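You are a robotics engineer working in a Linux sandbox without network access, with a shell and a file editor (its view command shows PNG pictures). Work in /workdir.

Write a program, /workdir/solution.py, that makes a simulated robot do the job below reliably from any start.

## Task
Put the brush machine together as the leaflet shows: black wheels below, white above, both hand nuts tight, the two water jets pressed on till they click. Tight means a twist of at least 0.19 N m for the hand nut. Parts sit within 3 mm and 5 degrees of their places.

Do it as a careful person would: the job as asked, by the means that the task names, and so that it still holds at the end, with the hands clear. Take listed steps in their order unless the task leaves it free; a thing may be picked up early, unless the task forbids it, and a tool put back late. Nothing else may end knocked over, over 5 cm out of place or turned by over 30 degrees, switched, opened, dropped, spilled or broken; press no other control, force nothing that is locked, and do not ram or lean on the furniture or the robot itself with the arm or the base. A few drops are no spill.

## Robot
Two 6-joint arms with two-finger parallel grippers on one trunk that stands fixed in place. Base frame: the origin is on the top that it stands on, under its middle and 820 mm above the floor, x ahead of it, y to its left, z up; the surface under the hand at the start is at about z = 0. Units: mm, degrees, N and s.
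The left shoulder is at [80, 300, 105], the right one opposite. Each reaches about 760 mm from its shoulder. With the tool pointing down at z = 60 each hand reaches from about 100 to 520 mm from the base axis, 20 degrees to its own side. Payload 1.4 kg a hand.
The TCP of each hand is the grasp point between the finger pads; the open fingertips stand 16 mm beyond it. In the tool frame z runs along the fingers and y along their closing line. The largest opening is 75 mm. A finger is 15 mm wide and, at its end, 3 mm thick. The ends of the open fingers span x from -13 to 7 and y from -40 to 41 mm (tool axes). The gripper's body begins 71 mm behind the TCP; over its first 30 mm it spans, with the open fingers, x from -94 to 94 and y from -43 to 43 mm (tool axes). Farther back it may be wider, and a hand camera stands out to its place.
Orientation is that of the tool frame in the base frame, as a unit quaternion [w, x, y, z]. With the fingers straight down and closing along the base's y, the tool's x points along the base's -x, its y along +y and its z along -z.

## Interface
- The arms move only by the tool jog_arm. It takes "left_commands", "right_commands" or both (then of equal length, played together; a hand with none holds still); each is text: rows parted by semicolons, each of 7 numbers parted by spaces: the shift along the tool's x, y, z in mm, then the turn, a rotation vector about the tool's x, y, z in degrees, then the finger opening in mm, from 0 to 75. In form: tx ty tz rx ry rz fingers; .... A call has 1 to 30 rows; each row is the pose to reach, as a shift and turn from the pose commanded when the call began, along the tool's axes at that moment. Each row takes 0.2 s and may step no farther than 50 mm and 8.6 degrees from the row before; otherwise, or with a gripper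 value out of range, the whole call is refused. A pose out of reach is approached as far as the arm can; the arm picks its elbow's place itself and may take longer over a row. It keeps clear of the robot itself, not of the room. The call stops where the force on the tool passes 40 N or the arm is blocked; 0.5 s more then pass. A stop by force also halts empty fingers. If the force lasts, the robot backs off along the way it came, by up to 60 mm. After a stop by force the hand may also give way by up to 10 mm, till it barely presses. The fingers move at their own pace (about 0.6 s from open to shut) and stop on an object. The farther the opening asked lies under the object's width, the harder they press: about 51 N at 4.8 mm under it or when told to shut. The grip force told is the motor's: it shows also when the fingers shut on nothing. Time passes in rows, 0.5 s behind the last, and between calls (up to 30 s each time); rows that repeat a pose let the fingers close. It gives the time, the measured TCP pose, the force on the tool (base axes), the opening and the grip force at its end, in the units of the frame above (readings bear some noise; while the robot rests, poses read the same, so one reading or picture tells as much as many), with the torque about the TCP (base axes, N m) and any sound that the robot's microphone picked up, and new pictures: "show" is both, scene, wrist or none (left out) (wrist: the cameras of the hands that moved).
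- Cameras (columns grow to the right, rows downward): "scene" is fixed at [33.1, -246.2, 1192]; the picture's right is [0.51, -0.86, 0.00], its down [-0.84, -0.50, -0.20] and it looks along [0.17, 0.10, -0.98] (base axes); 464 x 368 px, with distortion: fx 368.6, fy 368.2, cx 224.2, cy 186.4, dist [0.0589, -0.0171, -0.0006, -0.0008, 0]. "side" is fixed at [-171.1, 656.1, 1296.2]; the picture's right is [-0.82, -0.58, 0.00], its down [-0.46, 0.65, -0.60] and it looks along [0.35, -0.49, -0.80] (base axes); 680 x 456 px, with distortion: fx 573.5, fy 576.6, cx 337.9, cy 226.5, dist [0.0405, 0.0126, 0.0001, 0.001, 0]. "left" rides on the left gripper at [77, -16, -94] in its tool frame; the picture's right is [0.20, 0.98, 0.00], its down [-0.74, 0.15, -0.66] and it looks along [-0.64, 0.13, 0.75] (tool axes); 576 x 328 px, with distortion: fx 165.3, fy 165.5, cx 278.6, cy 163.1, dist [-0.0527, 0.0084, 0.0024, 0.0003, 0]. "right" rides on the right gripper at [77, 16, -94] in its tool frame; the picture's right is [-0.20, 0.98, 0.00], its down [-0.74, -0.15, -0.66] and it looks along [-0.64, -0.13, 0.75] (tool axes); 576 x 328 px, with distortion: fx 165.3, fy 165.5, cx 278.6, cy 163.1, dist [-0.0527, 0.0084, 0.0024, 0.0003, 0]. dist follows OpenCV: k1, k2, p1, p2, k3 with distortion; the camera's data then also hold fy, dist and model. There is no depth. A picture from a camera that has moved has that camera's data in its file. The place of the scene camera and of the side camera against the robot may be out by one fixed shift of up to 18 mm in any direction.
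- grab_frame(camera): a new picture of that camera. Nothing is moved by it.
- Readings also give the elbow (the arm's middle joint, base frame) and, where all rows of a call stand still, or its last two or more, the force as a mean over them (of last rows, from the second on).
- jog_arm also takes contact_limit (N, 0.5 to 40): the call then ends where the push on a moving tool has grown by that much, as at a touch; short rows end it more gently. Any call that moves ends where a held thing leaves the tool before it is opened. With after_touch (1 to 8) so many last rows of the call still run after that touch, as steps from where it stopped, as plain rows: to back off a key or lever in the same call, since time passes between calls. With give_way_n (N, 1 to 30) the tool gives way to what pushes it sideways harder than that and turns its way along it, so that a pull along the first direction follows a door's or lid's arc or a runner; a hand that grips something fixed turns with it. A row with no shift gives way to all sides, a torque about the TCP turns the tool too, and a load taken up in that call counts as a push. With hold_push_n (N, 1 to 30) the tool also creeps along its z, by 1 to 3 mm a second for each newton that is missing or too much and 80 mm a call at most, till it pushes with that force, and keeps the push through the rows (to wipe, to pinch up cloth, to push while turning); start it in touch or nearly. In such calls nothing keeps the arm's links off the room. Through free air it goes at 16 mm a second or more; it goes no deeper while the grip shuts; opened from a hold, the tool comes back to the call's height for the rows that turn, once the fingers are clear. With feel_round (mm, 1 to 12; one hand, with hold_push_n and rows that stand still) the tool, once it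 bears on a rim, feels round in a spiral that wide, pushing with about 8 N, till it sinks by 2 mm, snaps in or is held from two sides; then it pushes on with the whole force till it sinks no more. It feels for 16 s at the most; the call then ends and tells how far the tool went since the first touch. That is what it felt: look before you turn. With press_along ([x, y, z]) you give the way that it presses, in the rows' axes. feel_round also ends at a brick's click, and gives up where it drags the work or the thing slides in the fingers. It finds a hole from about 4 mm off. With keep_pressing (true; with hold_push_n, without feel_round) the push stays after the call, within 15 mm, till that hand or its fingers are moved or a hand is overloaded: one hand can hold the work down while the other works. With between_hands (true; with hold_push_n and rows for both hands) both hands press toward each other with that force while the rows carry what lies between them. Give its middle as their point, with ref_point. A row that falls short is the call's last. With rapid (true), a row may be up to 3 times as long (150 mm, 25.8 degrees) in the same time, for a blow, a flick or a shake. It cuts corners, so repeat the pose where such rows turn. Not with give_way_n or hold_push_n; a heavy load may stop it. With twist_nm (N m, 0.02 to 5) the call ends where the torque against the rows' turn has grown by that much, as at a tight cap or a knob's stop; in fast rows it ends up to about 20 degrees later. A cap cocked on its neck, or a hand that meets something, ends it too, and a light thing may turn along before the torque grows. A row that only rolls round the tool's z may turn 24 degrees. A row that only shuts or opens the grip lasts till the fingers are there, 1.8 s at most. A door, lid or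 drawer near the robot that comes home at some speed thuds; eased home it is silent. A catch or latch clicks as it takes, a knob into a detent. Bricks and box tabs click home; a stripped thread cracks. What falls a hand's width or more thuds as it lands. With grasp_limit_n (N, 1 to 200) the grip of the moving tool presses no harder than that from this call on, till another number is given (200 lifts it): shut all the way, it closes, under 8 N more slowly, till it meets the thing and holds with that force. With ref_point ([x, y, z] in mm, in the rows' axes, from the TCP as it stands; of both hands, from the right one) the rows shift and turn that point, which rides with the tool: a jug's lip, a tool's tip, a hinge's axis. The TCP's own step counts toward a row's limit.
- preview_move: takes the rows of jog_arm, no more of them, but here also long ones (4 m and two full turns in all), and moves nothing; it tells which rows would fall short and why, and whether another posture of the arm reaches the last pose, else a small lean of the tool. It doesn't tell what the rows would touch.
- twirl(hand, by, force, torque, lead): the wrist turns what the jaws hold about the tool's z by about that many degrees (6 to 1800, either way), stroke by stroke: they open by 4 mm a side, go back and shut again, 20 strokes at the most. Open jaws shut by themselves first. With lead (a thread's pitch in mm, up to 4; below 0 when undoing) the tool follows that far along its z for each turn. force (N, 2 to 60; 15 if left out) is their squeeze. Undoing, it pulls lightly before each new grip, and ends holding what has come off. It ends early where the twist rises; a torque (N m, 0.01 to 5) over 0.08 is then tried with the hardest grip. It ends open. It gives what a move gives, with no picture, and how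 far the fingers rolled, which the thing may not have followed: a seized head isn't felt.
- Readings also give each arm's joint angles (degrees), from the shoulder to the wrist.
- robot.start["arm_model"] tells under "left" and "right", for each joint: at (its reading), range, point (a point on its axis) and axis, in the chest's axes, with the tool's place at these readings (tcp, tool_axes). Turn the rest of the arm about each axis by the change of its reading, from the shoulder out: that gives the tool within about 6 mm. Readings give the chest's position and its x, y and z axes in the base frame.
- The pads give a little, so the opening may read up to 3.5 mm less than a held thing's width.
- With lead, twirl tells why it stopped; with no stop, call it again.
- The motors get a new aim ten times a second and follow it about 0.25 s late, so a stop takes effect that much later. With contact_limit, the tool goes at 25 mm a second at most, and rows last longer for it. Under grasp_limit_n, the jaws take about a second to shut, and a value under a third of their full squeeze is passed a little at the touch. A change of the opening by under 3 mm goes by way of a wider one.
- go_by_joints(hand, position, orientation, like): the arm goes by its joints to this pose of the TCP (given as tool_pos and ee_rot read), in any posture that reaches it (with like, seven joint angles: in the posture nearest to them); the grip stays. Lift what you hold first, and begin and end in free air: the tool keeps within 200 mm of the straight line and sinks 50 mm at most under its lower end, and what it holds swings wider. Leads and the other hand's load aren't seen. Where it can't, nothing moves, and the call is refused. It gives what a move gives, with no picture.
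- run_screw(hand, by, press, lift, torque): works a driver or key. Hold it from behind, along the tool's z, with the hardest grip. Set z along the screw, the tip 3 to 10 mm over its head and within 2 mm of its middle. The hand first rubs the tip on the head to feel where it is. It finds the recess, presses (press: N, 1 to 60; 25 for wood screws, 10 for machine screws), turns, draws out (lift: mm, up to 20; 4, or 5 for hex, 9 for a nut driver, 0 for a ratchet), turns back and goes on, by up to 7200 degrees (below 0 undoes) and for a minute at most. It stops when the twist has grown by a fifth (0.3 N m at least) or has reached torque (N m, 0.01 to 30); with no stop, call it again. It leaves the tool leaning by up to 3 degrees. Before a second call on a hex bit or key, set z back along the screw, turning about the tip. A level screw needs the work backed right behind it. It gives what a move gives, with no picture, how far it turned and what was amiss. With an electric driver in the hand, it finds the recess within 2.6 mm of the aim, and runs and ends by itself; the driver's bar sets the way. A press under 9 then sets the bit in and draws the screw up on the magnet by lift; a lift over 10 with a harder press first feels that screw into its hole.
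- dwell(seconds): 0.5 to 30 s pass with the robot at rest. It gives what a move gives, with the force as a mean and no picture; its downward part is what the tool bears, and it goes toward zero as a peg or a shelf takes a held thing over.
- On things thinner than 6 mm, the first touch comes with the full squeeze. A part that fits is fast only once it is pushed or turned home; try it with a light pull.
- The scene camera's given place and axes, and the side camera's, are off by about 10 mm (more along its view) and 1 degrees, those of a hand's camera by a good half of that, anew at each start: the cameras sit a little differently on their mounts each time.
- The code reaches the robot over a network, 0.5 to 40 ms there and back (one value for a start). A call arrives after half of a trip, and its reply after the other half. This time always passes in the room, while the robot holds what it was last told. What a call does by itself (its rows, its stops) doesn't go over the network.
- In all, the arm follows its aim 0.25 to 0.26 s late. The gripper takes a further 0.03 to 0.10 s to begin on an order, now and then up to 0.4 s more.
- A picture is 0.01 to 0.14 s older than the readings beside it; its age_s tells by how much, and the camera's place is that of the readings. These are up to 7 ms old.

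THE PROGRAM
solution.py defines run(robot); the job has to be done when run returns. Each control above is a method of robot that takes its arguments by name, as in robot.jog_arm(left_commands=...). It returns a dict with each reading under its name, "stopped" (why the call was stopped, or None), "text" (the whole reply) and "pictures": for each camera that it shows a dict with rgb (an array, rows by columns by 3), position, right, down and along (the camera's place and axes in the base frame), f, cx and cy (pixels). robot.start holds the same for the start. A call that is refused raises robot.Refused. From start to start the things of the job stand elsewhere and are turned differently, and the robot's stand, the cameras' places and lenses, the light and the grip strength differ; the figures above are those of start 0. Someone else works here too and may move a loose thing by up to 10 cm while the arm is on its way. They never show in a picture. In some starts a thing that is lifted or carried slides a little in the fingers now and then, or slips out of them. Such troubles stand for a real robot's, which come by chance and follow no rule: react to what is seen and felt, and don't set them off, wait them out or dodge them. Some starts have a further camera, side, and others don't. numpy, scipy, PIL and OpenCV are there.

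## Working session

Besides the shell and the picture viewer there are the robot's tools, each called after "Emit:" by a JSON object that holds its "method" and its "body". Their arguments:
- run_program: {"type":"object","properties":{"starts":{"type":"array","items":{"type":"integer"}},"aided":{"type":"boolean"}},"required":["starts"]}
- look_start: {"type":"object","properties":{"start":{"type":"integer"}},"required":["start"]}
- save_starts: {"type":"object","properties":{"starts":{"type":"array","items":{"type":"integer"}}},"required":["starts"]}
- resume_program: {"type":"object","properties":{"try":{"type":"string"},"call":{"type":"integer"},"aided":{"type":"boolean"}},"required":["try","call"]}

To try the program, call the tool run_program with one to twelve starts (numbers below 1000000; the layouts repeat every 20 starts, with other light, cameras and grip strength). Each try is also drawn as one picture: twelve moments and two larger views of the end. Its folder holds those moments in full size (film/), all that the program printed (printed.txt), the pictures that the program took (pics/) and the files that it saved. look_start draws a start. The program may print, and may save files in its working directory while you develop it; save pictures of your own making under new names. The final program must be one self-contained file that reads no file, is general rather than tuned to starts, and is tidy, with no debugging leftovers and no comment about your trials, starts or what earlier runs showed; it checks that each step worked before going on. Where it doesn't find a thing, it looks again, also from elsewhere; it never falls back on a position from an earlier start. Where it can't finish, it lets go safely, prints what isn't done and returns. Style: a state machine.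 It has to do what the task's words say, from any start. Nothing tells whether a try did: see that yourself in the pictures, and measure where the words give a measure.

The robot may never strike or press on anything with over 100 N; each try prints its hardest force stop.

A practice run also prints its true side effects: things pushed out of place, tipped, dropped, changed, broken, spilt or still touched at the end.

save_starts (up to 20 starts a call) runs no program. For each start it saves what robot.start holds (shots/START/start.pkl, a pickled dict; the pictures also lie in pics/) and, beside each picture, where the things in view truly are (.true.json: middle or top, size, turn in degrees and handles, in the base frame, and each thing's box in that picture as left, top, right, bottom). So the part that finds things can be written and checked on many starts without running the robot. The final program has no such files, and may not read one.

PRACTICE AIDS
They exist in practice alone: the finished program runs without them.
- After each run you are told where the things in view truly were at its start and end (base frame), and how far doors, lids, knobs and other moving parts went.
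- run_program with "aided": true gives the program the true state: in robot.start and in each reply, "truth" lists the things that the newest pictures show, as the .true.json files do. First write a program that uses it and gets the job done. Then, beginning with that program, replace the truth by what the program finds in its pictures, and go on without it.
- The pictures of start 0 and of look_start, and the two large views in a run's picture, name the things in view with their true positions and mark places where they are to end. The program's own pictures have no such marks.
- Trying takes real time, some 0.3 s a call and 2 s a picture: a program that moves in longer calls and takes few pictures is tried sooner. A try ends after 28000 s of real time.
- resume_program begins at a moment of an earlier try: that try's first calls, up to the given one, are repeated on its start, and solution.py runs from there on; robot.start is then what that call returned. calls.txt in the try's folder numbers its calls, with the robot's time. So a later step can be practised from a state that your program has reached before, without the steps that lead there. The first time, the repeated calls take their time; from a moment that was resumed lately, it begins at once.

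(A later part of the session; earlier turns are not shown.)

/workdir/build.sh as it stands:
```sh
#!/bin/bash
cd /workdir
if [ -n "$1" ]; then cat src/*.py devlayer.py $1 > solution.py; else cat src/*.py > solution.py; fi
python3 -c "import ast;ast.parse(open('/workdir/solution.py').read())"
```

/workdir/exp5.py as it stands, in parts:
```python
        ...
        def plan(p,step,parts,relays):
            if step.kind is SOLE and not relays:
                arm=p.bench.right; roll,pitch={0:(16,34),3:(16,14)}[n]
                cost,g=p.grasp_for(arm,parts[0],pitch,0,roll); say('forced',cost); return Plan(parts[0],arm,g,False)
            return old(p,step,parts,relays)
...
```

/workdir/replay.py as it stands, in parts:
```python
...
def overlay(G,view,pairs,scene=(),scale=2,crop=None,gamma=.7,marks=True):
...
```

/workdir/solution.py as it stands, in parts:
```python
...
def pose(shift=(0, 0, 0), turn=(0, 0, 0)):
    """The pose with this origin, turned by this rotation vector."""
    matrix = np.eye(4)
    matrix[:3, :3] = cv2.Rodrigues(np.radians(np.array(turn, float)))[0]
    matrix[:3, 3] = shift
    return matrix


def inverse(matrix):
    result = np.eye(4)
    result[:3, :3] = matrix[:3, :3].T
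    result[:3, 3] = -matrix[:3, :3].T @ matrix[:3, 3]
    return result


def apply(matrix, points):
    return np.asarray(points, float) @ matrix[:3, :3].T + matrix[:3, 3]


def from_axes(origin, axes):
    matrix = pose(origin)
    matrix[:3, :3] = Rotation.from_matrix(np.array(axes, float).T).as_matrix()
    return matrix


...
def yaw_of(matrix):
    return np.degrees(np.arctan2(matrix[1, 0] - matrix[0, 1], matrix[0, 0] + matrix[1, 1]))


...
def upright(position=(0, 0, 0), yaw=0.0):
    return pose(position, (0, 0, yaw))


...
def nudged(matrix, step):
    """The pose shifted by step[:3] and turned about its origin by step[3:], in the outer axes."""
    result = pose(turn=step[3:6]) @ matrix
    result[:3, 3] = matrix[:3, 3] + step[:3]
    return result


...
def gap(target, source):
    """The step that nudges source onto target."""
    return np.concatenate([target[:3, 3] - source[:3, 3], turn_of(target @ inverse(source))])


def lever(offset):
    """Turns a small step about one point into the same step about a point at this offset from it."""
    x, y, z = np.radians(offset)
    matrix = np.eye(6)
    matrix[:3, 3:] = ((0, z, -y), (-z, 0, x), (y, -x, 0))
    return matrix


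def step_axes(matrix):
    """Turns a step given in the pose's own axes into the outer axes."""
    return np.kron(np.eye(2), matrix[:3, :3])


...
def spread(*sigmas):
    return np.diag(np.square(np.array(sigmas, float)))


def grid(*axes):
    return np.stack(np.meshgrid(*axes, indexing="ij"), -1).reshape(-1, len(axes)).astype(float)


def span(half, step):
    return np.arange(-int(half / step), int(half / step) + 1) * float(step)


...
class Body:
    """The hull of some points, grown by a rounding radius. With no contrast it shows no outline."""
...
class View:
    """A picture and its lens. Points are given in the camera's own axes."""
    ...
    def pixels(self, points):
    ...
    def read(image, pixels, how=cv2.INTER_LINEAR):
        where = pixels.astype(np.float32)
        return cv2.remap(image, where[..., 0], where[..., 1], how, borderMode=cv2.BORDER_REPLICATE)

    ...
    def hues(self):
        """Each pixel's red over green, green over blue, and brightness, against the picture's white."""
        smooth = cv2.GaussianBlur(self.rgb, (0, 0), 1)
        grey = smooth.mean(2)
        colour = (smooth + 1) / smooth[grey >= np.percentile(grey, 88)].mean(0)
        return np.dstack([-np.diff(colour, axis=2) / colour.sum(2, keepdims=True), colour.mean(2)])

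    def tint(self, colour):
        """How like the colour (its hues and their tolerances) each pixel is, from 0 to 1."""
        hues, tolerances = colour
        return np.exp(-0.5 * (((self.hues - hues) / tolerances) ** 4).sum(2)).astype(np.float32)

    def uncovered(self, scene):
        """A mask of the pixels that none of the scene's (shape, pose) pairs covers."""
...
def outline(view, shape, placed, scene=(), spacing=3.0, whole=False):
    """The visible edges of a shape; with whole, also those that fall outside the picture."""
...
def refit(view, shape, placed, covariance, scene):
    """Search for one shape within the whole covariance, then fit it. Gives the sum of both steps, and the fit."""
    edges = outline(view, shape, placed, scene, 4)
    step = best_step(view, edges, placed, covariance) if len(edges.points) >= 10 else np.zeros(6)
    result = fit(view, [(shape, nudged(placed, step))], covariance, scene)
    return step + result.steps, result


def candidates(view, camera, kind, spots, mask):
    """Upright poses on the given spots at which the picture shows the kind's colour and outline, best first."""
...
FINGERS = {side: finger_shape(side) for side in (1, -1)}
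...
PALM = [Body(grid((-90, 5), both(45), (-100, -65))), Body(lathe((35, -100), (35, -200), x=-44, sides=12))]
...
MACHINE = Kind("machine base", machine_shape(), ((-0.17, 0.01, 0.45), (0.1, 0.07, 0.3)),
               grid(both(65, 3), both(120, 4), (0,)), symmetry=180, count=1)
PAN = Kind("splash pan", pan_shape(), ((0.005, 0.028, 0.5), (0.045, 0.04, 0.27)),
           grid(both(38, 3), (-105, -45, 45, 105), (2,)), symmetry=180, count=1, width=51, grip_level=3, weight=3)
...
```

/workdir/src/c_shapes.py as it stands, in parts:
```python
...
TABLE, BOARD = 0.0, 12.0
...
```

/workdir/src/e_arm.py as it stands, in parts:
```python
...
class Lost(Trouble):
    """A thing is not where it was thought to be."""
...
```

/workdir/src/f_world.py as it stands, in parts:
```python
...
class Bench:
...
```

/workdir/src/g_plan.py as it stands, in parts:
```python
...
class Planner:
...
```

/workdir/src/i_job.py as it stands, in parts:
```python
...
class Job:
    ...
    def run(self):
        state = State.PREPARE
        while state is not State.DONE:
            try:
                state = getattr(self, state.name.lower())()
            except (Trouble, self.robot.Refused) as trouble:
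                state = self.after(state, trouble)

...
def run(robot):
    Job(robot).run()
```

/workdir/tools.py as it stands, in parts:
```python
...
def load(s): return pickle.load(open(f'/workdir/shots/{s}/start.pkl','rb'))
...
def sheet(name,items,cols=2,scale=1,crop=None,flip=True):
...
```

View /workdir/tmp/v.png

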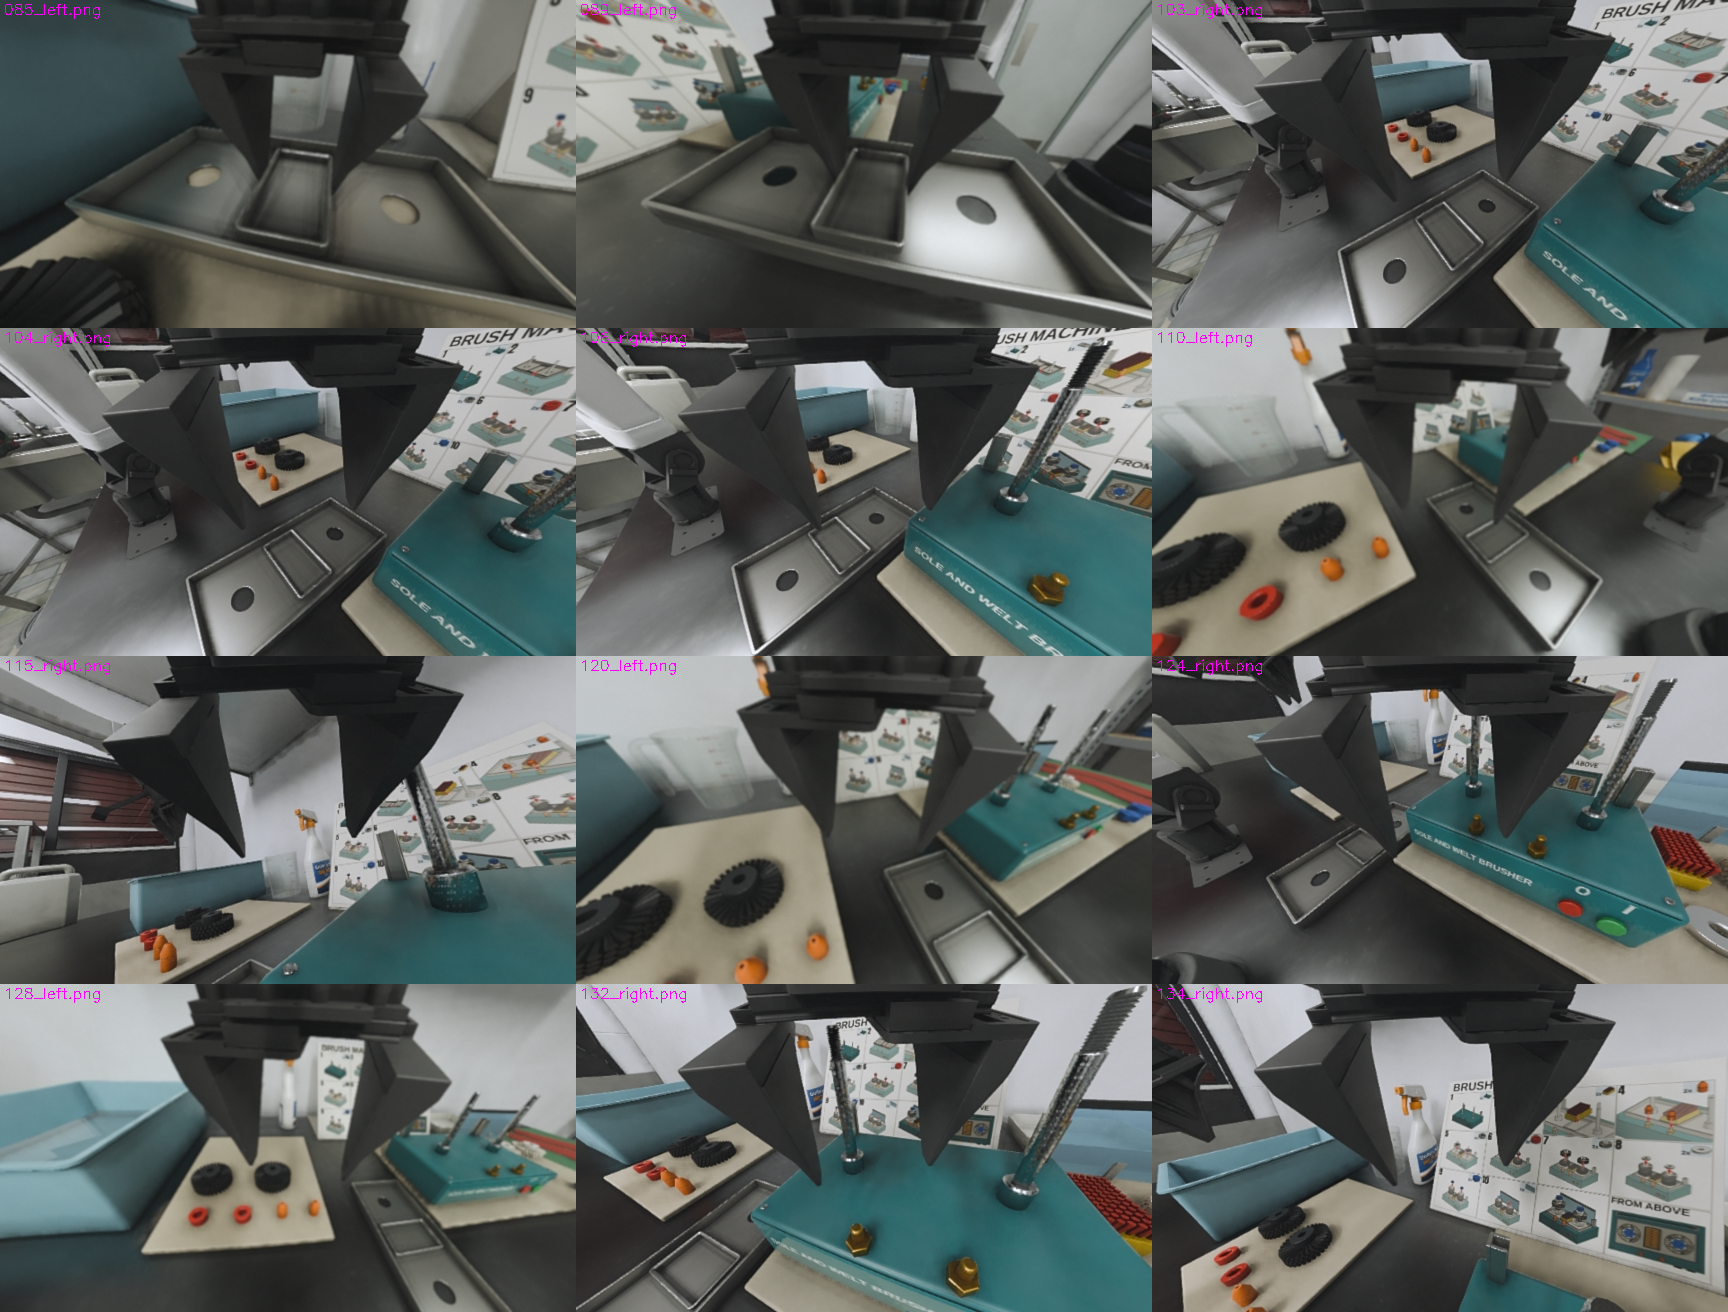

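```bash
cd /workdir; cat runs/018_start148/pics/110_left.json; cat runs/018_start148/pics/103_right.json; sed -n 1,8p runs/018_start148/calls.txt; grep -n "same_grip\|def recover" src/i_job.py; ls shots; cat fake.py
```

```text
{"position": [138.2, 203.8, 212.6], "right": [0.572, 0.8193, -0.0391], "down": [0.5151, -0.3217, 0.7945], "along": [0.6384, -0.4746, -0.6061], "f": 165.3, "cx": 278.6, "cy": 163.1, "fy": 165.5, "dist": [-0.0527, 0.0084, 0.0024, 0.0003, 0], "model": "radial", "age_s": 0.046}{"position": [153.6, -67.6, 219.6], "right": [-0.7703, 0.6353, 0.0569], "down": [0.4309, 0.4524, 0.7807], "along": [0.4702, 0.6259, -0.6222], "f": 165.3, "cx": 278.6, "cy": 163.1, "fy": 165.5, "dist": [-0.0527, 0.0084, 0.0024, 0.0003, 0], "model": "radial", "age_s": 0.03}1 1.4 s jog_arm
2 4.5 s jog_arm
3 5.3 s go_by_joints
4 7.6 s jog_arm
5 8.6 s jog_arm
6 8.6 s grab_frame
7 9.9 s jog_arm
8 9.9 s grab_frame
268:    def recover(self):
280:            same_grip = self.troubles % 2 or part.kind is GUARD
281:            return State.BRING if may_go_on and same_grip else State.SET_DOWN
0
1
10
11
12
13
14
15
17
18
19
2
3
4
5
7
8
9
"""A crude stand-in for the robot: perfect joints, pictures from nowhere. Only for catching slips in the code."""
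import sys, pickle, numpy as np
from tools import load, truth
src=open('/workdir/solution.py').read(); G={}; exec(compile(src,'/workdir/solution.py','exec'),G); globals().update(G)
class Fake:
    class Refused(Exception): pass
    def __init__(s,n):
        s.start=load(n); s.last={k:v for k,v in s.start.items() if k not in('pictures','arm_model')}; s.ch={h:Chain(s.start,h) for h in('left','right')}
        s.q={h:s.ch[h].rest.copy() for h in s.ch}; s.cmd={h:s.ch[h].forward(s.q[h]) for h in s.ch}
        s.M={h:inverse(s.cmd[h])@View(s.start['pictures'][h]).stated for h in s.ch}; s.job=None
    def put(s,h,T):
        q=s.ch[h].solve(T,s.q[h]); assert q is not None
        if s.ch[h].leeway(q)<-1.5: print('LIMIT',q)
        a=getattr(JOB[0].bench,h) if JOB else None
        if a and a.held: q=q-np.degrees(s.ch[h].jacobian(q).T@np.array([0,0,a.held.kind.weight*np.degrees(.001),0,0,0])/STIFFNESS)
        q=np.clip(s.q[h],q-FRICTION*1.05,q+FRICTION*.95); T=s.ch[h].forward(q)
        s.q[h]=q; x,y,z,w=Rotation.from_matrix(T[:3,:3]).as_quat()
        s.last.update({h+'_tool_pos':T[:3,3].tolist(),h+'_ee_rot':[w,x,y,z],h+'_joint angles':np.insert(q,2,0).tolist()}); s.last['clock']+=.2
    def jog_arm(s,**k):
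        for h in s.ch:
            if h+'_commands' in k:
                rows=np.array([r.split() for r in k[h+'_commands'].split(';')],float); assert len(rows)<=30
                d=np.diff(np.vstack([np.zeros(7),rows]),axis=0); assert np.linalg.norm(d[:,:3],axis=1).max()<50 and np.linalg.norm(d[:,3:6],axis=1).max()<8.6,d
                hit='twist_nm' in k and JOB[0].plan.part.pose[2,3]<111.3
                if hit: rows=rows[:5]
                for r in rows: T=s.cmd[h]@pose(r[:3],r[3:6]); s.put(h,T)
                s.cmd[h]=T; s.last[h+'_grip_width']=max(r[6],s.width)
        s.last['clock']+=.5; s.last['heard']='snap' if JOB[0].to_do and JOB[0].step.kind is JET else ''; s.last['right_wrist_torque']=[0,0,2.5]; s.last['stopped']='torque' if hit else None; return dict(s.last)
    width=0
    def go_by_joints(s,hand,position,orientation,like):
        w,x,y,z=orientation; s.cmd[hand]=pose(position,Rotation.from_quat([x,y,z,w]).as_rotvec(degrees=True)); s.put(hand,s.cmd[hand]); return dict(s.last)
    def grab_frame(s,camera):
        p=dict(s.start['pictures'][camera])
        if camera in s.ch: T=s.ch[camera].forward(s.q[camera])@s.M[camera]; p.update(position=T[:3,3],right=T[:3,0],down=T[:3,1],along=T[:3,2])
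        return dict(pictures={camera:p},stopped=None,text='')
n=int(sys.argv[1]); R=Fake(n); R.start['truth']=truth(n)
JOB=[]; ji=Job.__init__
def ini(j,*a): ji(j,*a); JOB.append(j)
Job.__init__=ini
def look(b,arm,lead=None,view=None):
    return view or b.picture(arm),{t:1 for t in b.things}
def find_machine(b,arm,view):
    x=[x for x in truth(n) if NAMES[x['name']] is MACHINE][0]
    b.machine=b.add(MACHINE,upright((*x['centre'][:2],82),wrap(x['yaw']+90,180)),[1]*6)
    if len(sys.argv)>2:
        for a in (b.left,b.right): a.errors[3]=float(sys.argv[2])
    return True
Bench.find_machine=find_machine
def find(b,arm,view,kind,*a,**k):
    T=[x for x in truth(n) if NAMES[x['name']] is kind]; i=len(b.of_kind(kind))
    if i<len(T): x=T[i]; return b.add(kind,upright((*x['centre'][:2],12),x['yaw']+(0 if kind is NUT else 90)),resting(kind,2))
Bench.look=look; Bench.find=find; Bench.calibrate_camera=lambda b,a:None
pk=Hand.grip
def pick(j,part,*a): R.width=part.kind.width-1; return pk(j,part,*a)
Hand.grip=pick
import os; os.chdir('/workdir/tmp'); run(R)
```

```bash
cd /workdir; cat > s148.py <<'E'
import sys, json, numpy as np, cv2, itertools, time
G={}; exec(open(sys.argv[1] if len(sys.argv)>1 else 'solution.py').read(),G); globals().update(G)
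from replay import overlay
from tools import sheet
np.set_printoptions(precision=2,suppress=True,linewidth=200)
M=upright((354,-166,82),0); PANT=upright((223,51,0),-90)
def view_of(n):
    f='runs/018_start148/pics/'+n; p=json.load(open(f+'.json')); p['rgb']=cv2.imread(f+'.png')[...,::-1].copy(); return View(p)
it=[]
for n in ['103_right','106_right','110_left','128_left']:
    v=view_of(n); cam=v.stated; side=n.split('_')[1]
    # camera mount, nominal
    s=json.load(open(f'start0/pics/000_{side}.json')); tool=pose([398.1,294.5,116.2] if side=='left' else [172.8,-532.5,127.2],Rotation.from_quat([-.003,1,-.004,-.001] if side=='left' else [.005,1,.005,-.005]).as_rotvec(degrees=True))
    mount=inverse(tool)@from_axes(s['position'],[s[a] for a in('right','down','along')])
    hands=[(FINGERS[k],inverse(mount)@pose((0,k*75/2,0))) for k in FINGERS]+[(PALM,inverse(mount))]
    both_=MACHINE.shape+[Body(apply(inverse(M)@PANT,b.points),b.contrast,b.weight,b.rounding,b.solid) for b in PAN.shape]
    P=inverse(cam)@M; best=None
    L=lever(P[:3,3]); cov=L@spread(4,4,4,3,3,3)@L.T
    step,res=refit(v,both_,P,cov,hands); P=nudged(P,step)
    step,res=refit(v,both_,P,cov/4,hands); P=nudged(P,step)
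    cam2=M@inverse(P); print(n,'support',res.support,gap(cam2,cam)); cam=cam2; back=inverse(cam)
    scene=hands+[(MACHINE.shape,back@M)]
    px=v.pixels(apply(back@PANT,PAN.probes)); print(' hues',v.read(v.hues.astype(np.float32),px[None])[0].T,'tint',v.read(v.tint(PAN.colour),px[None])[0])
    doubt=step_axes(back)@spread(3,3,2,.5,.5,1.3)@step_axes(back).T
    def rate(placed):
        step,r=refit(v,PAN.shape,back@placed,doubt,scene); whole=outline(v,PAN.shape,back@placed,whole=True).weight.sum()
        return r.support[0],r.counts[0]/whole
    print(' true',rate(PANT))
    spots=grid(223+span(200,7)+2,51+span(200,7)-3,(12,0)); spots=spots[spots[:,0]>80]
    for c in itertools.islice(candidates(v,cam,PAN,spots,v.uncovered(hands)),4): print('  cand',c[:3,3],yaw_of(c),rate(c))
    it.append((n,overlay(G,v,[(PAN.shape,back@PANT),(MACHINE.shape,back@M)],hands,scale=1.5)))
sheet('v.png',it,2)
E
export OMP_NUM_THREADS=1; timeout 200 python3 s148.py
```

```text
103_right support [0.54] [ 2.9  13.99 -2.53  0.51 -1.06  3.74]
 hues [[ 0.    0.    0.    0.   -0.    0.    0.    0.    0.    0.    0.    0.  ]
 [ 0.01  0.02  0.02  0.02  0.01  0.02  0.02  0.02 -0.    0.02  0.02  0.01]
 [ 0.73  0.48  0.42  0.38  0.89  0.52  0.44  0.37  0.99  0.51  0.41  0.33]] tint [0.77 1.   0.99 0.98 0.11 1.   1.   0.97 0.   1.   0.99 0.92]
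 true (np.float64(0.6801020071265673), np.float64(0.9171062547098718))
  cand [365.  48.   0.] 85.61500200082536 (np.float64(0.46875262069987966), np.float64(0.8514559528197567))
  cand [218.  48.   0.] 85.61500200082536 (np.float64(0.6554686882690096), np.float64(0.9006866110838646))
  cand [302. 125.   0.] -4.506052736885546 (np.float64(0.3398423296154095), np.float64(0.9589041095890412))
  cand [274.  55.   0.] -85.61500200082536 (np.float64(0.4055401277707922), np.float64(0.966835972512698))
106_right support [0.47] [ 8.2  -0.42 -2.04  1.96 -0.34  4.02]
 hues [[ 0.    0.    0.    0.    0.    0.    0.    0.    0.    0.    0.    0.  ]
 [ 0.01  0.02  0.01  0.01  0.01  0.02  0.01  0.02 -0.    0.02  0.02  0.01]
 [ 0.69  0.5   0.46  0.41  0.82  0.57  0.51  0.45  0.97  0.56  0.44  0.41]] tint [0.88 1.   0.99 0.98 0.37 0.99 0.99 0.99 0.01 1.   1.   0.99]
 true (np.float64(0.5146890736320096), np.float64(0.9152055188272492))
  cand [365.  55.   0.] -85.61500200082536 (np.float64(0.5582920590671472), np.float64(0.5705832628909552))
  cand [288. 125.   0.] 4.506052736885546 (np.float64(0.48182572950888247), np.float64(0.7159737417943106))
  cand [218.  48.   0.] 85.61500200082536 (np.float64(0.5045932197458968), np.float64(0.9440854172520371))
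  cand [302. 118.   0.] -4.506052736885546 (np.float64(0.49710956217799657), np.float64(0.769434628975265))
110_left support [0.47] [6.3  6.17 4.15 1.09 1.42 0.54]
 hues [[-0.    0.    0.    0.01 -0.    0.   -0.    0.    0.    0.   -0.   -0.01]
 [-0.    0.02  0.03  0.03  0.    0.02  0.02  0.03  0.01  0.02  0.02  0.03]
 [ 1.15  0.59  0.41  0.41  1.06  0.6   0.4   0.39  0.73  0.47  0.27  0.32]] tint [0.   0.99 0.99 0.99 0.   0.99 0.99 0.99 0.77 1.   0.76 0.89]
 true (np.float64(0.5670337796095641), np.float64(0.969662278191185))
  cand [372.  48.   0.] 85.61500200082536 (np.float64(0.36034159110358077), np.float64(0.8659165494608532))
  cand [365.  62.  12.] -85.61500200082536 (np.float64(0.39065813542609773), np.float64(0.7928164695575997))
  cand [316.  55.  12.] 85.61500200082536 (np.float64(0.4229328375233104), np.float64(0.9155313351498638))
  cand [288.  48.   0.] 85.61500200082536 (np.float64(0.25184111145142646), np.float64(0.9472908219683007))
128_left support [0.71] [ 4.58  0.   -7.99 -0.91  0.73  1.29]
 hues [[ 0.    0.    0.    0.01  0.    0.   -0.01  0.    0.01  0.01 -0.01 -0.  ]
 [ 0.02  0.03  0.03  0.03  0.02  0.03  0.03  0.03  0.02  0.03  0.03  0.02]
 [ 0.78  0.49  0.4   0.38  0.73  0.52  0.4   0.4   0.45  0.48  0.36  0.33]] tint [0.54 1.   0.99 0.98 0.75 1.   0.99 0.99 1.   1.   0.96 0.92]
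 true (np.float64(0.7112933394249386), np.float64(0.7336086732059888))
  cand [225.  48.   0.] 85.61500200082536 (np.float64(0.5035040920025314), np.float64(0.7420457533526165))
  cand [365.  48.   0.] 85.61500200082536 (np.float64(0.6201680263972048), np.float64(0.8268315889628925))
  cand [218.  62.  12.] 85.61500200082536 (np.float64(0.4353087415127246), np.float64(0.7002902757619739))
  cand [372.  27.   0.] 72.09684379016873 (np.float64(0.38429518284790926), np.float64(0.7885597548518897))
```

View /workdir/tmp/v.png

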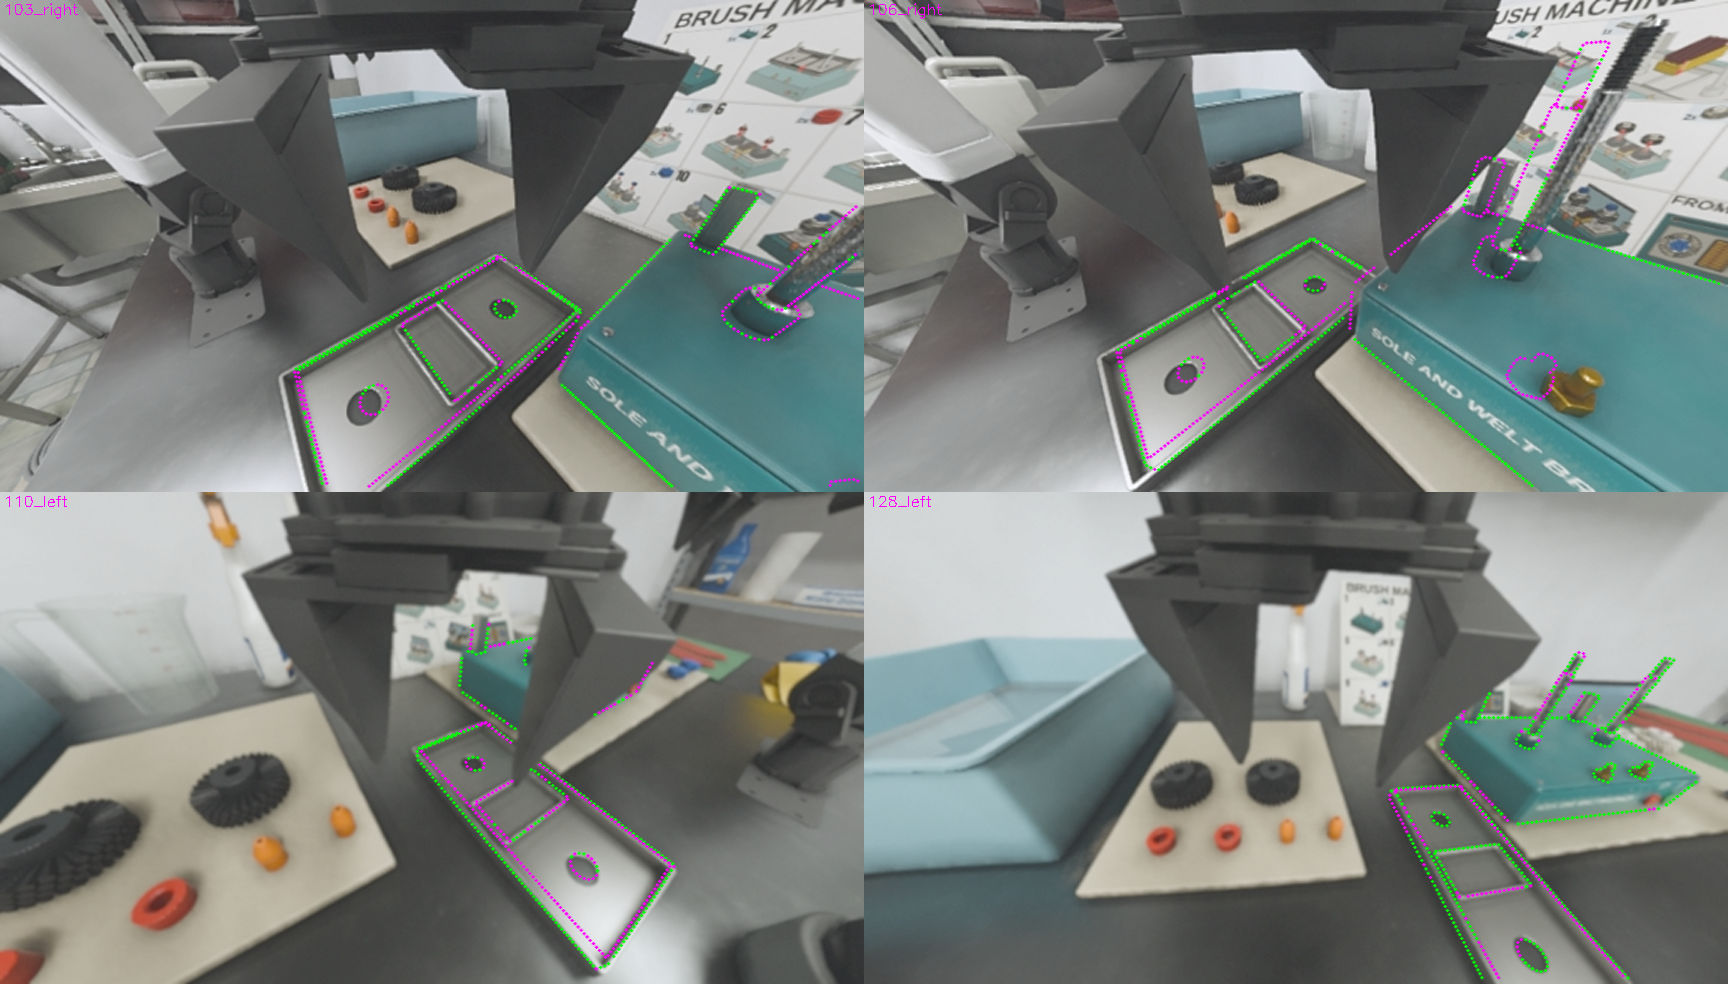

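```bash
cd /workdir; cat full.py; cat > exp7.py <<'E'
def dev_run(robot):
    J=Job(robot); f=Bench.find; k=[0]
    def find(b,arm,view,kind,centre,half,levels=(BOARD,)):
        r=f(b,arm,view,kind,centre,half,levels)
        if len(levels)>1:
            k[0]+=1
            if k[0]>=7 or r: raise SystemError('enough')
        return r
    Bench.find=find
    J.run()
E
./build.sh exp7.py
```

```text
def dev_run(robot):
    Job(robot).run()
```

Emit:
{"method": "run_program", "body": {"starts": [148], "aided": true}}

```text
start 148: the program ran to its end; ended at 115 s after 64 calls; force stops 0; side effects: none; picture: runs/019_start148/film.png
truly, at the start (base frame, mm): brush machine base middle [354.0, -166.0, 113.0], turned -90.0 degrees; splash pan middle [480.0, 327.0, 21.0], turned -90.0 degrees; sole brush middle [424.0, -361.0, 30.0], turned -90.0 degrees; splash guard middle [519.0, -466.0, 70.0], turned -90.0 degrees; black brush wheel middle [368.0, 393.0, 29.0], turned -90.0 degrees; spacer ring middle [284.0, 393.0, 19.0], turned -90.0 degrees; white brush wheel middle [429.0, -449.0, 29.0], turned -90.0 degrees; clamp disc middle [331.0, -376.0, 17.0], turned -90.0 degrees; black brush wheel middle [367.0, 273.0, 29.0], turned -90.0 degrees; spacer ring middle [283.0, 323.0, 19.0], turned -90.0 degrees; white brush wheel middle [429.0, -554.0, 29.0], turned -90.0 degrees; clamp disc middle [331.0, -456.0, 17.0], turned -90.0 degrees; hand nut middle [267.0, -476.0, 23.0], turned -90.0 degrees; water jet middle [283.0, 258.0, 27.0], turned -90.0 degrees; hand nut middle [267.0, -556.0, 23.0], turned -90.0 degrees; water jet middle [283.0, 203.0, 27.0], turned -90.0 degrees
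truly, at the end (base frame, mm): brush machine base middle [354.0, -166.0, 113.0], turned -90.0 degrees; splash pan middle [476.0, 298.0, 21.0], turned -90.0 degrees; sole brush middle [424.0, -361.0, 30.0], turned -90.0 degrees; splash guard middle [519.0, -466.0, 70.0], turned -90.0 degrees; black brush wheel middle [368.0, 393.0, 29.0], turned -90.0 degrees; spacer ring middle [284.0, 393.0, 19.0], turned -90.0 degrees; white brush wheel middle [429.0, -449.0, 29.0], turned -90.0 degrees; clamp disc middle [331.0, -376.0, 17.0], turned -90.0 degrees; black brush wheel middle [367.0, 273.0, 29.0], turned -90.0 degrees; spacer ring middle [283.0, 323.0, 19.0], turned -90.0 degrees; white brush wheel middle [429.0, -554.0, 29.0], turned -90.0 degrees; clamp disc middle [331.0, -456.0, 17.0], turned -90.0 degrees; hand nut middle [267.0, -476.0, 23.0], turned -90.0 degrees; water jet middle [283.0, 258.0, 27.0], turned -90.0 degrees; hand nut middle [267.0, -556.0, 23.0], turned -90.0 degrees; water jet middle [283.0, 203.0, 27.0], turned -90.0 degrees
58 109 pick: the splash pan is not where it was
64 115 .run()
    ~~~~~^^
  File "solution.py", line 1781, in run
    state = getattr(self, state.name.lower())()
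  File "solution.py", line 2069, in g
    r=f(s,*a,**k)
  File "solution.py", line 1885, in search
    if bench.find(arm, view, step.kind, spot, 200, (BOARD, TABLE)):
       ~~~~~~~~~~^^^^^^^^^^^^^^^^^^^^^^^^^^^^^^^^^^^^^^^^^^^^^^^^^
  File "solution.py", line 2118, in find
    if k[0]>=7 or r: raise SystemError('enough')
                     ^^^^^^^^^^^^^^^^^^^^^^^^^^^
SystemError: enough
```

```bash
cd /workdir; cat > exp7.py <<'E'
def dev_run(robot):
    J=Job(robot); f=Bench.find; k=[0,0]
    def find(b,arm,view,kind,centre,half,levels=(BOARD,)):
        r=f(b,arm,view,kind,centre,half,levels)
        if k[1]:
            k[0]+=1
            if r: b.things.remove(r)
            if k[0]>=6: raise SystemError('enough')
            return None
        return r
    Bench.find=find
    sd=Job.set_down
    def set_down(j):
        sd(j); k[1]=1; raise Lost(j.plan.part,'test')
    Job.set_down=set_down
    Planner.direct_plans=lambda *a:iter(())
    J.run()
E
./build.sh exp7.py
```

```text
(no output)
```

Emit:
{"method": "run_program", "body": {"starts": [148,150], "aided": true}}

```text
start 148: the program ran to its end; ended at 217 s after 100 calls; force stops 0; side effects: none; picture: runs/020_start148/film.png
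truly, at the start (base frame, mm): brush machine base middle [354.0, -166.0, 113.0], turned -90.0 degrees; splash pan middle [480.0, 327.0, 21.0], turned -90.0 degrees; sole brush middle [424.0, -361.0, 30.0], turned -90.0 degrees; splash guard middle [519.0, -466.0, 70.0], turned -90.0 degrees; black brush wheel middle [368.0, 393.0, 29.0], turned -90.0 degrees; spacer ring middle [284.0, 393.0, 19.0], turned -90.0 degrees; white brush wheel middle [429.0, -449.0, 29.0], turned -90.0 degrees; clamp disc middle [331.0, -376.0, 17.0], turned -90.0 degrees; black brush wheel middle [367.0, 273.0, 29.0], turned -90.0 degrees; spacer ring middle [283.0, 323.0, 19.0], turned -90.0 degrees; white brush wheel middle [429.0, -554.0, 29.0], turned -90.0 degrees; clamp disc middle [331.0, -456.0, 17.0], turned -90.0 degrees; hand nut middle [267.0, -476.0, 23.0], turned -90.0 degrees; water jet middle [283.0, 258.0, 27.0], turned -90.0 degrees; hand nut middle [267.0, -556.0, 23.0], turned -90.0 degrees; water jet middle [283.0, 203.0, 27.0], turned -90.0 degrees
truly, at the end (base frame, mm): brush machine base middle [354.0, -166.0, 113.0], turned -90.0 degrees; splash pan middle [226.0, 50.0, 9.0], turned -179.0 degrees; sole brush middle [424.0, -361.0, 30.0], turned -90.0 degrees; splash guard middle [519.0, -466.0, 70.0], turned -90.0 degrees; black brush wheel middle [368.0, 393.0, 29.0], turned -90.0 degrees; spacer ring middle [284.0, 393.0, 19.0], turned -90.0 degrees; white brush wheel middle [429.0, -449.0, 29.0], turned -90.0 degrees; clamp disc middle [331.0, -376.0, 17.0], turned -90.0 degrees; black brush wheel middle [367.0, 273.0, 29.0], turned -90.0 degrees; spacer ring middle [283.0, 323.0, 19.0], turned -90.0 degrees; white brush wheel middle [429.0, -554.0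, 29.0], turned -90.0 degrees; clamp disc middle [331.0, -456.0, 17.0], turned -90.0 degrees; hand nut middle [267.0, -476.0, 23.0], turned -90.0 degrees; water jet middle [283.0, 258.0, 27.0], turned -90.0 degrees; hand nut middle [267.0, -556.0, 23.0], turned -90.0 degrees; water jet middle [283.0, 203.0, 27.0], turned -90.0 degrees
75 146 set_down: the splash pan test
100 217 _run
    J.run()
    ~~~~~^^
  File "solution.py", line 1781, in run
    state = getattr(self, state.name.lower())()
  File "solution.py", line 2069, in g
    r=f(s,*a,**k)
  File "solution.py", line 1885, in search
    if bench.find(arm, view, step.kind, spot, 200, (BOARD, TABLE)):
       ~~~~~~~~~~^^^^^^^^^^^^^^^^^^^^^^^^^^^^^^^^^^^^^^^^^^^^^^^^^
  File "solution.py", line 2119, in find
    if k[0]>=6: raise SystemError('enough')
                ^^^^^^^^^^^^^^^^^^^^^^^^^^^
SystemError: enough

start 150: the program ran to its end; ended at 219 s after 99 calls; force stops 0; side effects: none; picture: runs/020_start150/film.png
truly, at the start (base frame, mm): brush machine base middle [354.0, -166.0, 113.0], turned -90.0 degrees; splash pan middle [473.0, 339.0, 21.0], turned -93.0 degrees; sole brush middle [424.0, -361.0, 30.0], turned -90.0 degrees; splash guard middle [519.0, -466.0, 70.0], turned -90.0 degrees; black brush wheel middle [364.0, 410.0, 29.0], turned -93.0 degrees; spacer ring middle [280.0, 415.0, 19.0], turned -93.0 degrees; white brush wheel middle [429.0, -449.0, 29.0], turned -90.0 degrees; clamp disc middle [331.0, -376.0, 17.0], turned -90.0 degrees; black brush wheel middle [357.0, 290.0, 29.0], turned -93.0 degrees; spacer ring middle [276.0, 345.0, 19.0], turned -93.0 degrees; white brush wheel middle [429.0, -554.0, 29.0], turned -90.0 degrees; clamp disc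 middle [331.0, -456.0, 17.0], turned -90.0 degrees; hand nut middle [267.0, -476.0, 23.0], turned -90.0 degrees; water jet middle [273.0, 280.0, 27.0], turned -93.0 degrees; hand nut middle [267.0, -556.0, 23.0], turned -90.0 degrees; water jet middle [270.0, 225.0, 27.0], turned -93.0 degrees
truly, at the end (base frame, mm): brush machine base middle [354.0, -166.0, 113.0], turned -90.0 degrees; splash pan middle [222.0, 49.0, 9.0], turned -180.0 degrees; sole brush middle [424.0, -361.0, 30.0], turned -90.0 degrees; splash guard middle [519.0, -466.0, 70.0], turned -90.0 degrees; black brush wheel middle [364.0, 410.0, 29.0], turned -93.0 degrees; spacer ring middle [280.0, 415.0, 19.0], turned -93.0 degrees; white brush wheel middle [429.0, -449.0, 29.0], turned -90.0 degrees; clamp disc middle [331.0, -376.0, 17.0], turned -90.0 degrees; black brush wheel middle [357.0, 290.0, 29.0], turned -93.0 degrees; spacer ring middle [276.0, 345.0, 19.0], turned -93.0 degrees; white brush wheel middle [429.0, -554.0, 29.0], turned -90.0 degrees; clamp disc middle [331.0, -456.0, 17.0], turned -90.0 degrees; hand nut middle [267.0, -476.0, 23.0], turned -90.0 degrees; water jet middle [273.0, 280.0, 27.0], turned -93.0 degrees; hand nut middle [267.0, -556.0, 23.0], turned -90.0 degrees; water jet middle [270.0, 225.0, 27.0], turned -93.0 degrees
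74 147 set_down: the splash pan test
99 219 _run
    J.run()
    ~~~~~^^
  File "solution.py", line 1781, in run
    state = getattr(self, state.name.lower())()
  File "solution.py", line 2069, in g
    r=f(s,*a,**k)
  File "solution.py", line 1885, in search
    if bench.find(arm, view, step.kind, spot, 200, (BOARD, TABLE)):
       ~~~~~~~~~~^^^^^^^^^^^^^^^^^^^^^^^^^^^^^^^^^^^^^^^^^^^^^^^^^
  File "solution.py", line 2119, in find
    if k[0]>=6: raise SystemError('enough')
                ^^^^^^^^^^^^^^^^^^^^^^^^^^^
SystemError: enough
```

```bash
cd /workdir; for s in 148 150; do grep -A40 "TROUBLE set_down" runs/020_start$s/trace.txt | cut -c1-190; done
```

```text
75 146 TROUBLE set_down: the splash pan test
75 146 > recover
77 147   fingers 67.0 F[-0.4 -0.7  0.8] w67.3
79 150 > choose
79 150 > search
81 153   look l macbas:0.78 watjet:1.00 watjet:0.96 blawhe:0.85 | macbas[-2.2 -2.8 -0.4] y-0.5
81 153   find splash pan [224.6  51.5   0. ] [-1.4  1.5 -0.5] y-1.1
83 158   look l macbas:0.88 watjet:1.00 watjet:1.00 blawhe:0.81 blawhe:0.86 sparin:0.81 sparin:0.95 cladis:0.81 hannut:0.96 hannut:0.91 | macbas[-2.3 -2.9 -0.3] y-0.5
83 158   find splash pan [221.9  50.1   0. ] [-4.1  0.1 -0.5] y-2.4
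88 174   look r macbas:0.90 watjet:0.82 | macbas[-2.4 -2.8 -0.3] y-0.4
88 174   find splash pan [223.6  48.3   0. ] [-2.4 -1.7 -0.5] y-0.2
92 188   look l macbas:0.82 watjet:1.00 watjet:1.00 blawhe:0.93 blawhe:0.95 sparin:0.93 sparin:1.00 | macbas[-2.5 -2.9 -0.3] y-0.4
92 188   find splash pan -
96 203   look r macbas:0.81 watjet:0.83 watjet:0.86 blawhe:0.76 blawhe:0.55 sparin:0.87 sparin:0.73 | macbas[-2.6 -2.8 -0.2] y-0.4
96 203   find splash pan -
100 217   look l macbas:0.85 watjet:1.00 watjet:1.00 blawhe:0.93 blawhe:0.91 hannut:0.78 | macbas[-2.6 -2.9 -0.2] y-0.4
100 217   find splash pan -
100 217 TROUBLE _run
    J.run()
    ~~~~~^^
  File "solution.py", line 1781, in run
    state = getattr(self, state.name.lower())()
  File "solution.py", line 2069, in g
    r=f(s,*a,**k)
  File "solution.py", line 1885, in search
    if bench.find(arm, view, step.kind, spot, 200, (BOARD, TABLE)):
       ~~~~~~~~~~^^^^^^^^^^^^^^^^^^^^^^^^^^^^^^^^^^^^^^^^^^^^^^^^^
  File "solution.py", line 2119, in find
    if k[0]>=6: raise SystemError('enough')
                ^^^^^^^^^^^^^^^^^^^^^^^^^^^
SystemError: enough

100 217 cpu 33
74 147 TROUBLE set_down: the splash pan test
74 147 > recover
76 149   fingers 67.0 F[ 1.3  0.1 -0.6] w67.5
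78 152 > choose
78 152 > search
80 155   look l macbas:0.96 watjet:1.00 blawhe:0.95 | macbas[-3.  -0.9 -0.5] y-0.3
80 155   find splash pan [219.8  51.5   0. ] [-2.2  2.5 -0.5] y-0.1
82 160   look l macbas:0.99 watjet:1.00 watjet:1.00 blawhe:0.97 blawhe:0.89 sparin:0.95 sparin:0.95 cladis:0.88 hannut:0.96 hannut:0.92 | macbas[-2.9 -0.8 -0.4] y-0.3
82 160   find splash pan [218.3  50.8   0. ] [-3.7  1.8 -0.5] y-0.9
87 176   look r macbas:0.96 | macbas[-2.9 -0.8 -0.4] y-0.3
87 176   find splash pan [218.3  49.1   0. ] [-3.7  0.1 -0.5] y0.6
91 190   look l macbas:0.94 watjet:1.00 watjet:1.00 blawhe:0.96 blawhe:1.00 sparin:0.94 | macbas[-3.  -0.8 -0.4] y-0.3
91 190   find splash pan -
95 205   look r macbas:0.48 watjet:0.80 watjet:0.53 blawhe:0.64 blawhe:0.38 sparin:0.70 sparin:0.57 | macbas[-3.  -0.8 -0.4] y-0.3
95 205   find splash pan -
99 219   look l macbas:0.91 watjet:1.00 blawhe:0.96 blawhe:0.99 hannut:1.00 | macbas[-3.1 -0.8 -0.3] y-0.3
99 219   find splash pan -
99 219 TROUBLE _run
    J.run()
    ~~~~~^^
  File "solution.py", line 1781, in run
    state = getattr(self, state.name.lower())()
  File "solution.py", line 2069, in g
    r=f(s,*a,**k)
  File "solution.py", line 1885, in search
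    if bench.find(arm, view, step.kind, spot, 200, (BOARD, TABLE)):
       ~~~~~~~~~~^^^^^^^^^^^^^^^^^^^^^^^^^^^^^^^^^^^^^^^^^^^^^^^^^
  File "solution.py", line 2119, in find
    if k[0]>=6: raise SystemError('enough')
                ^^^^^^^^^^^^^^^^^^^^^^^^^^^
SystemError: enough

99 219 cpu 40
```

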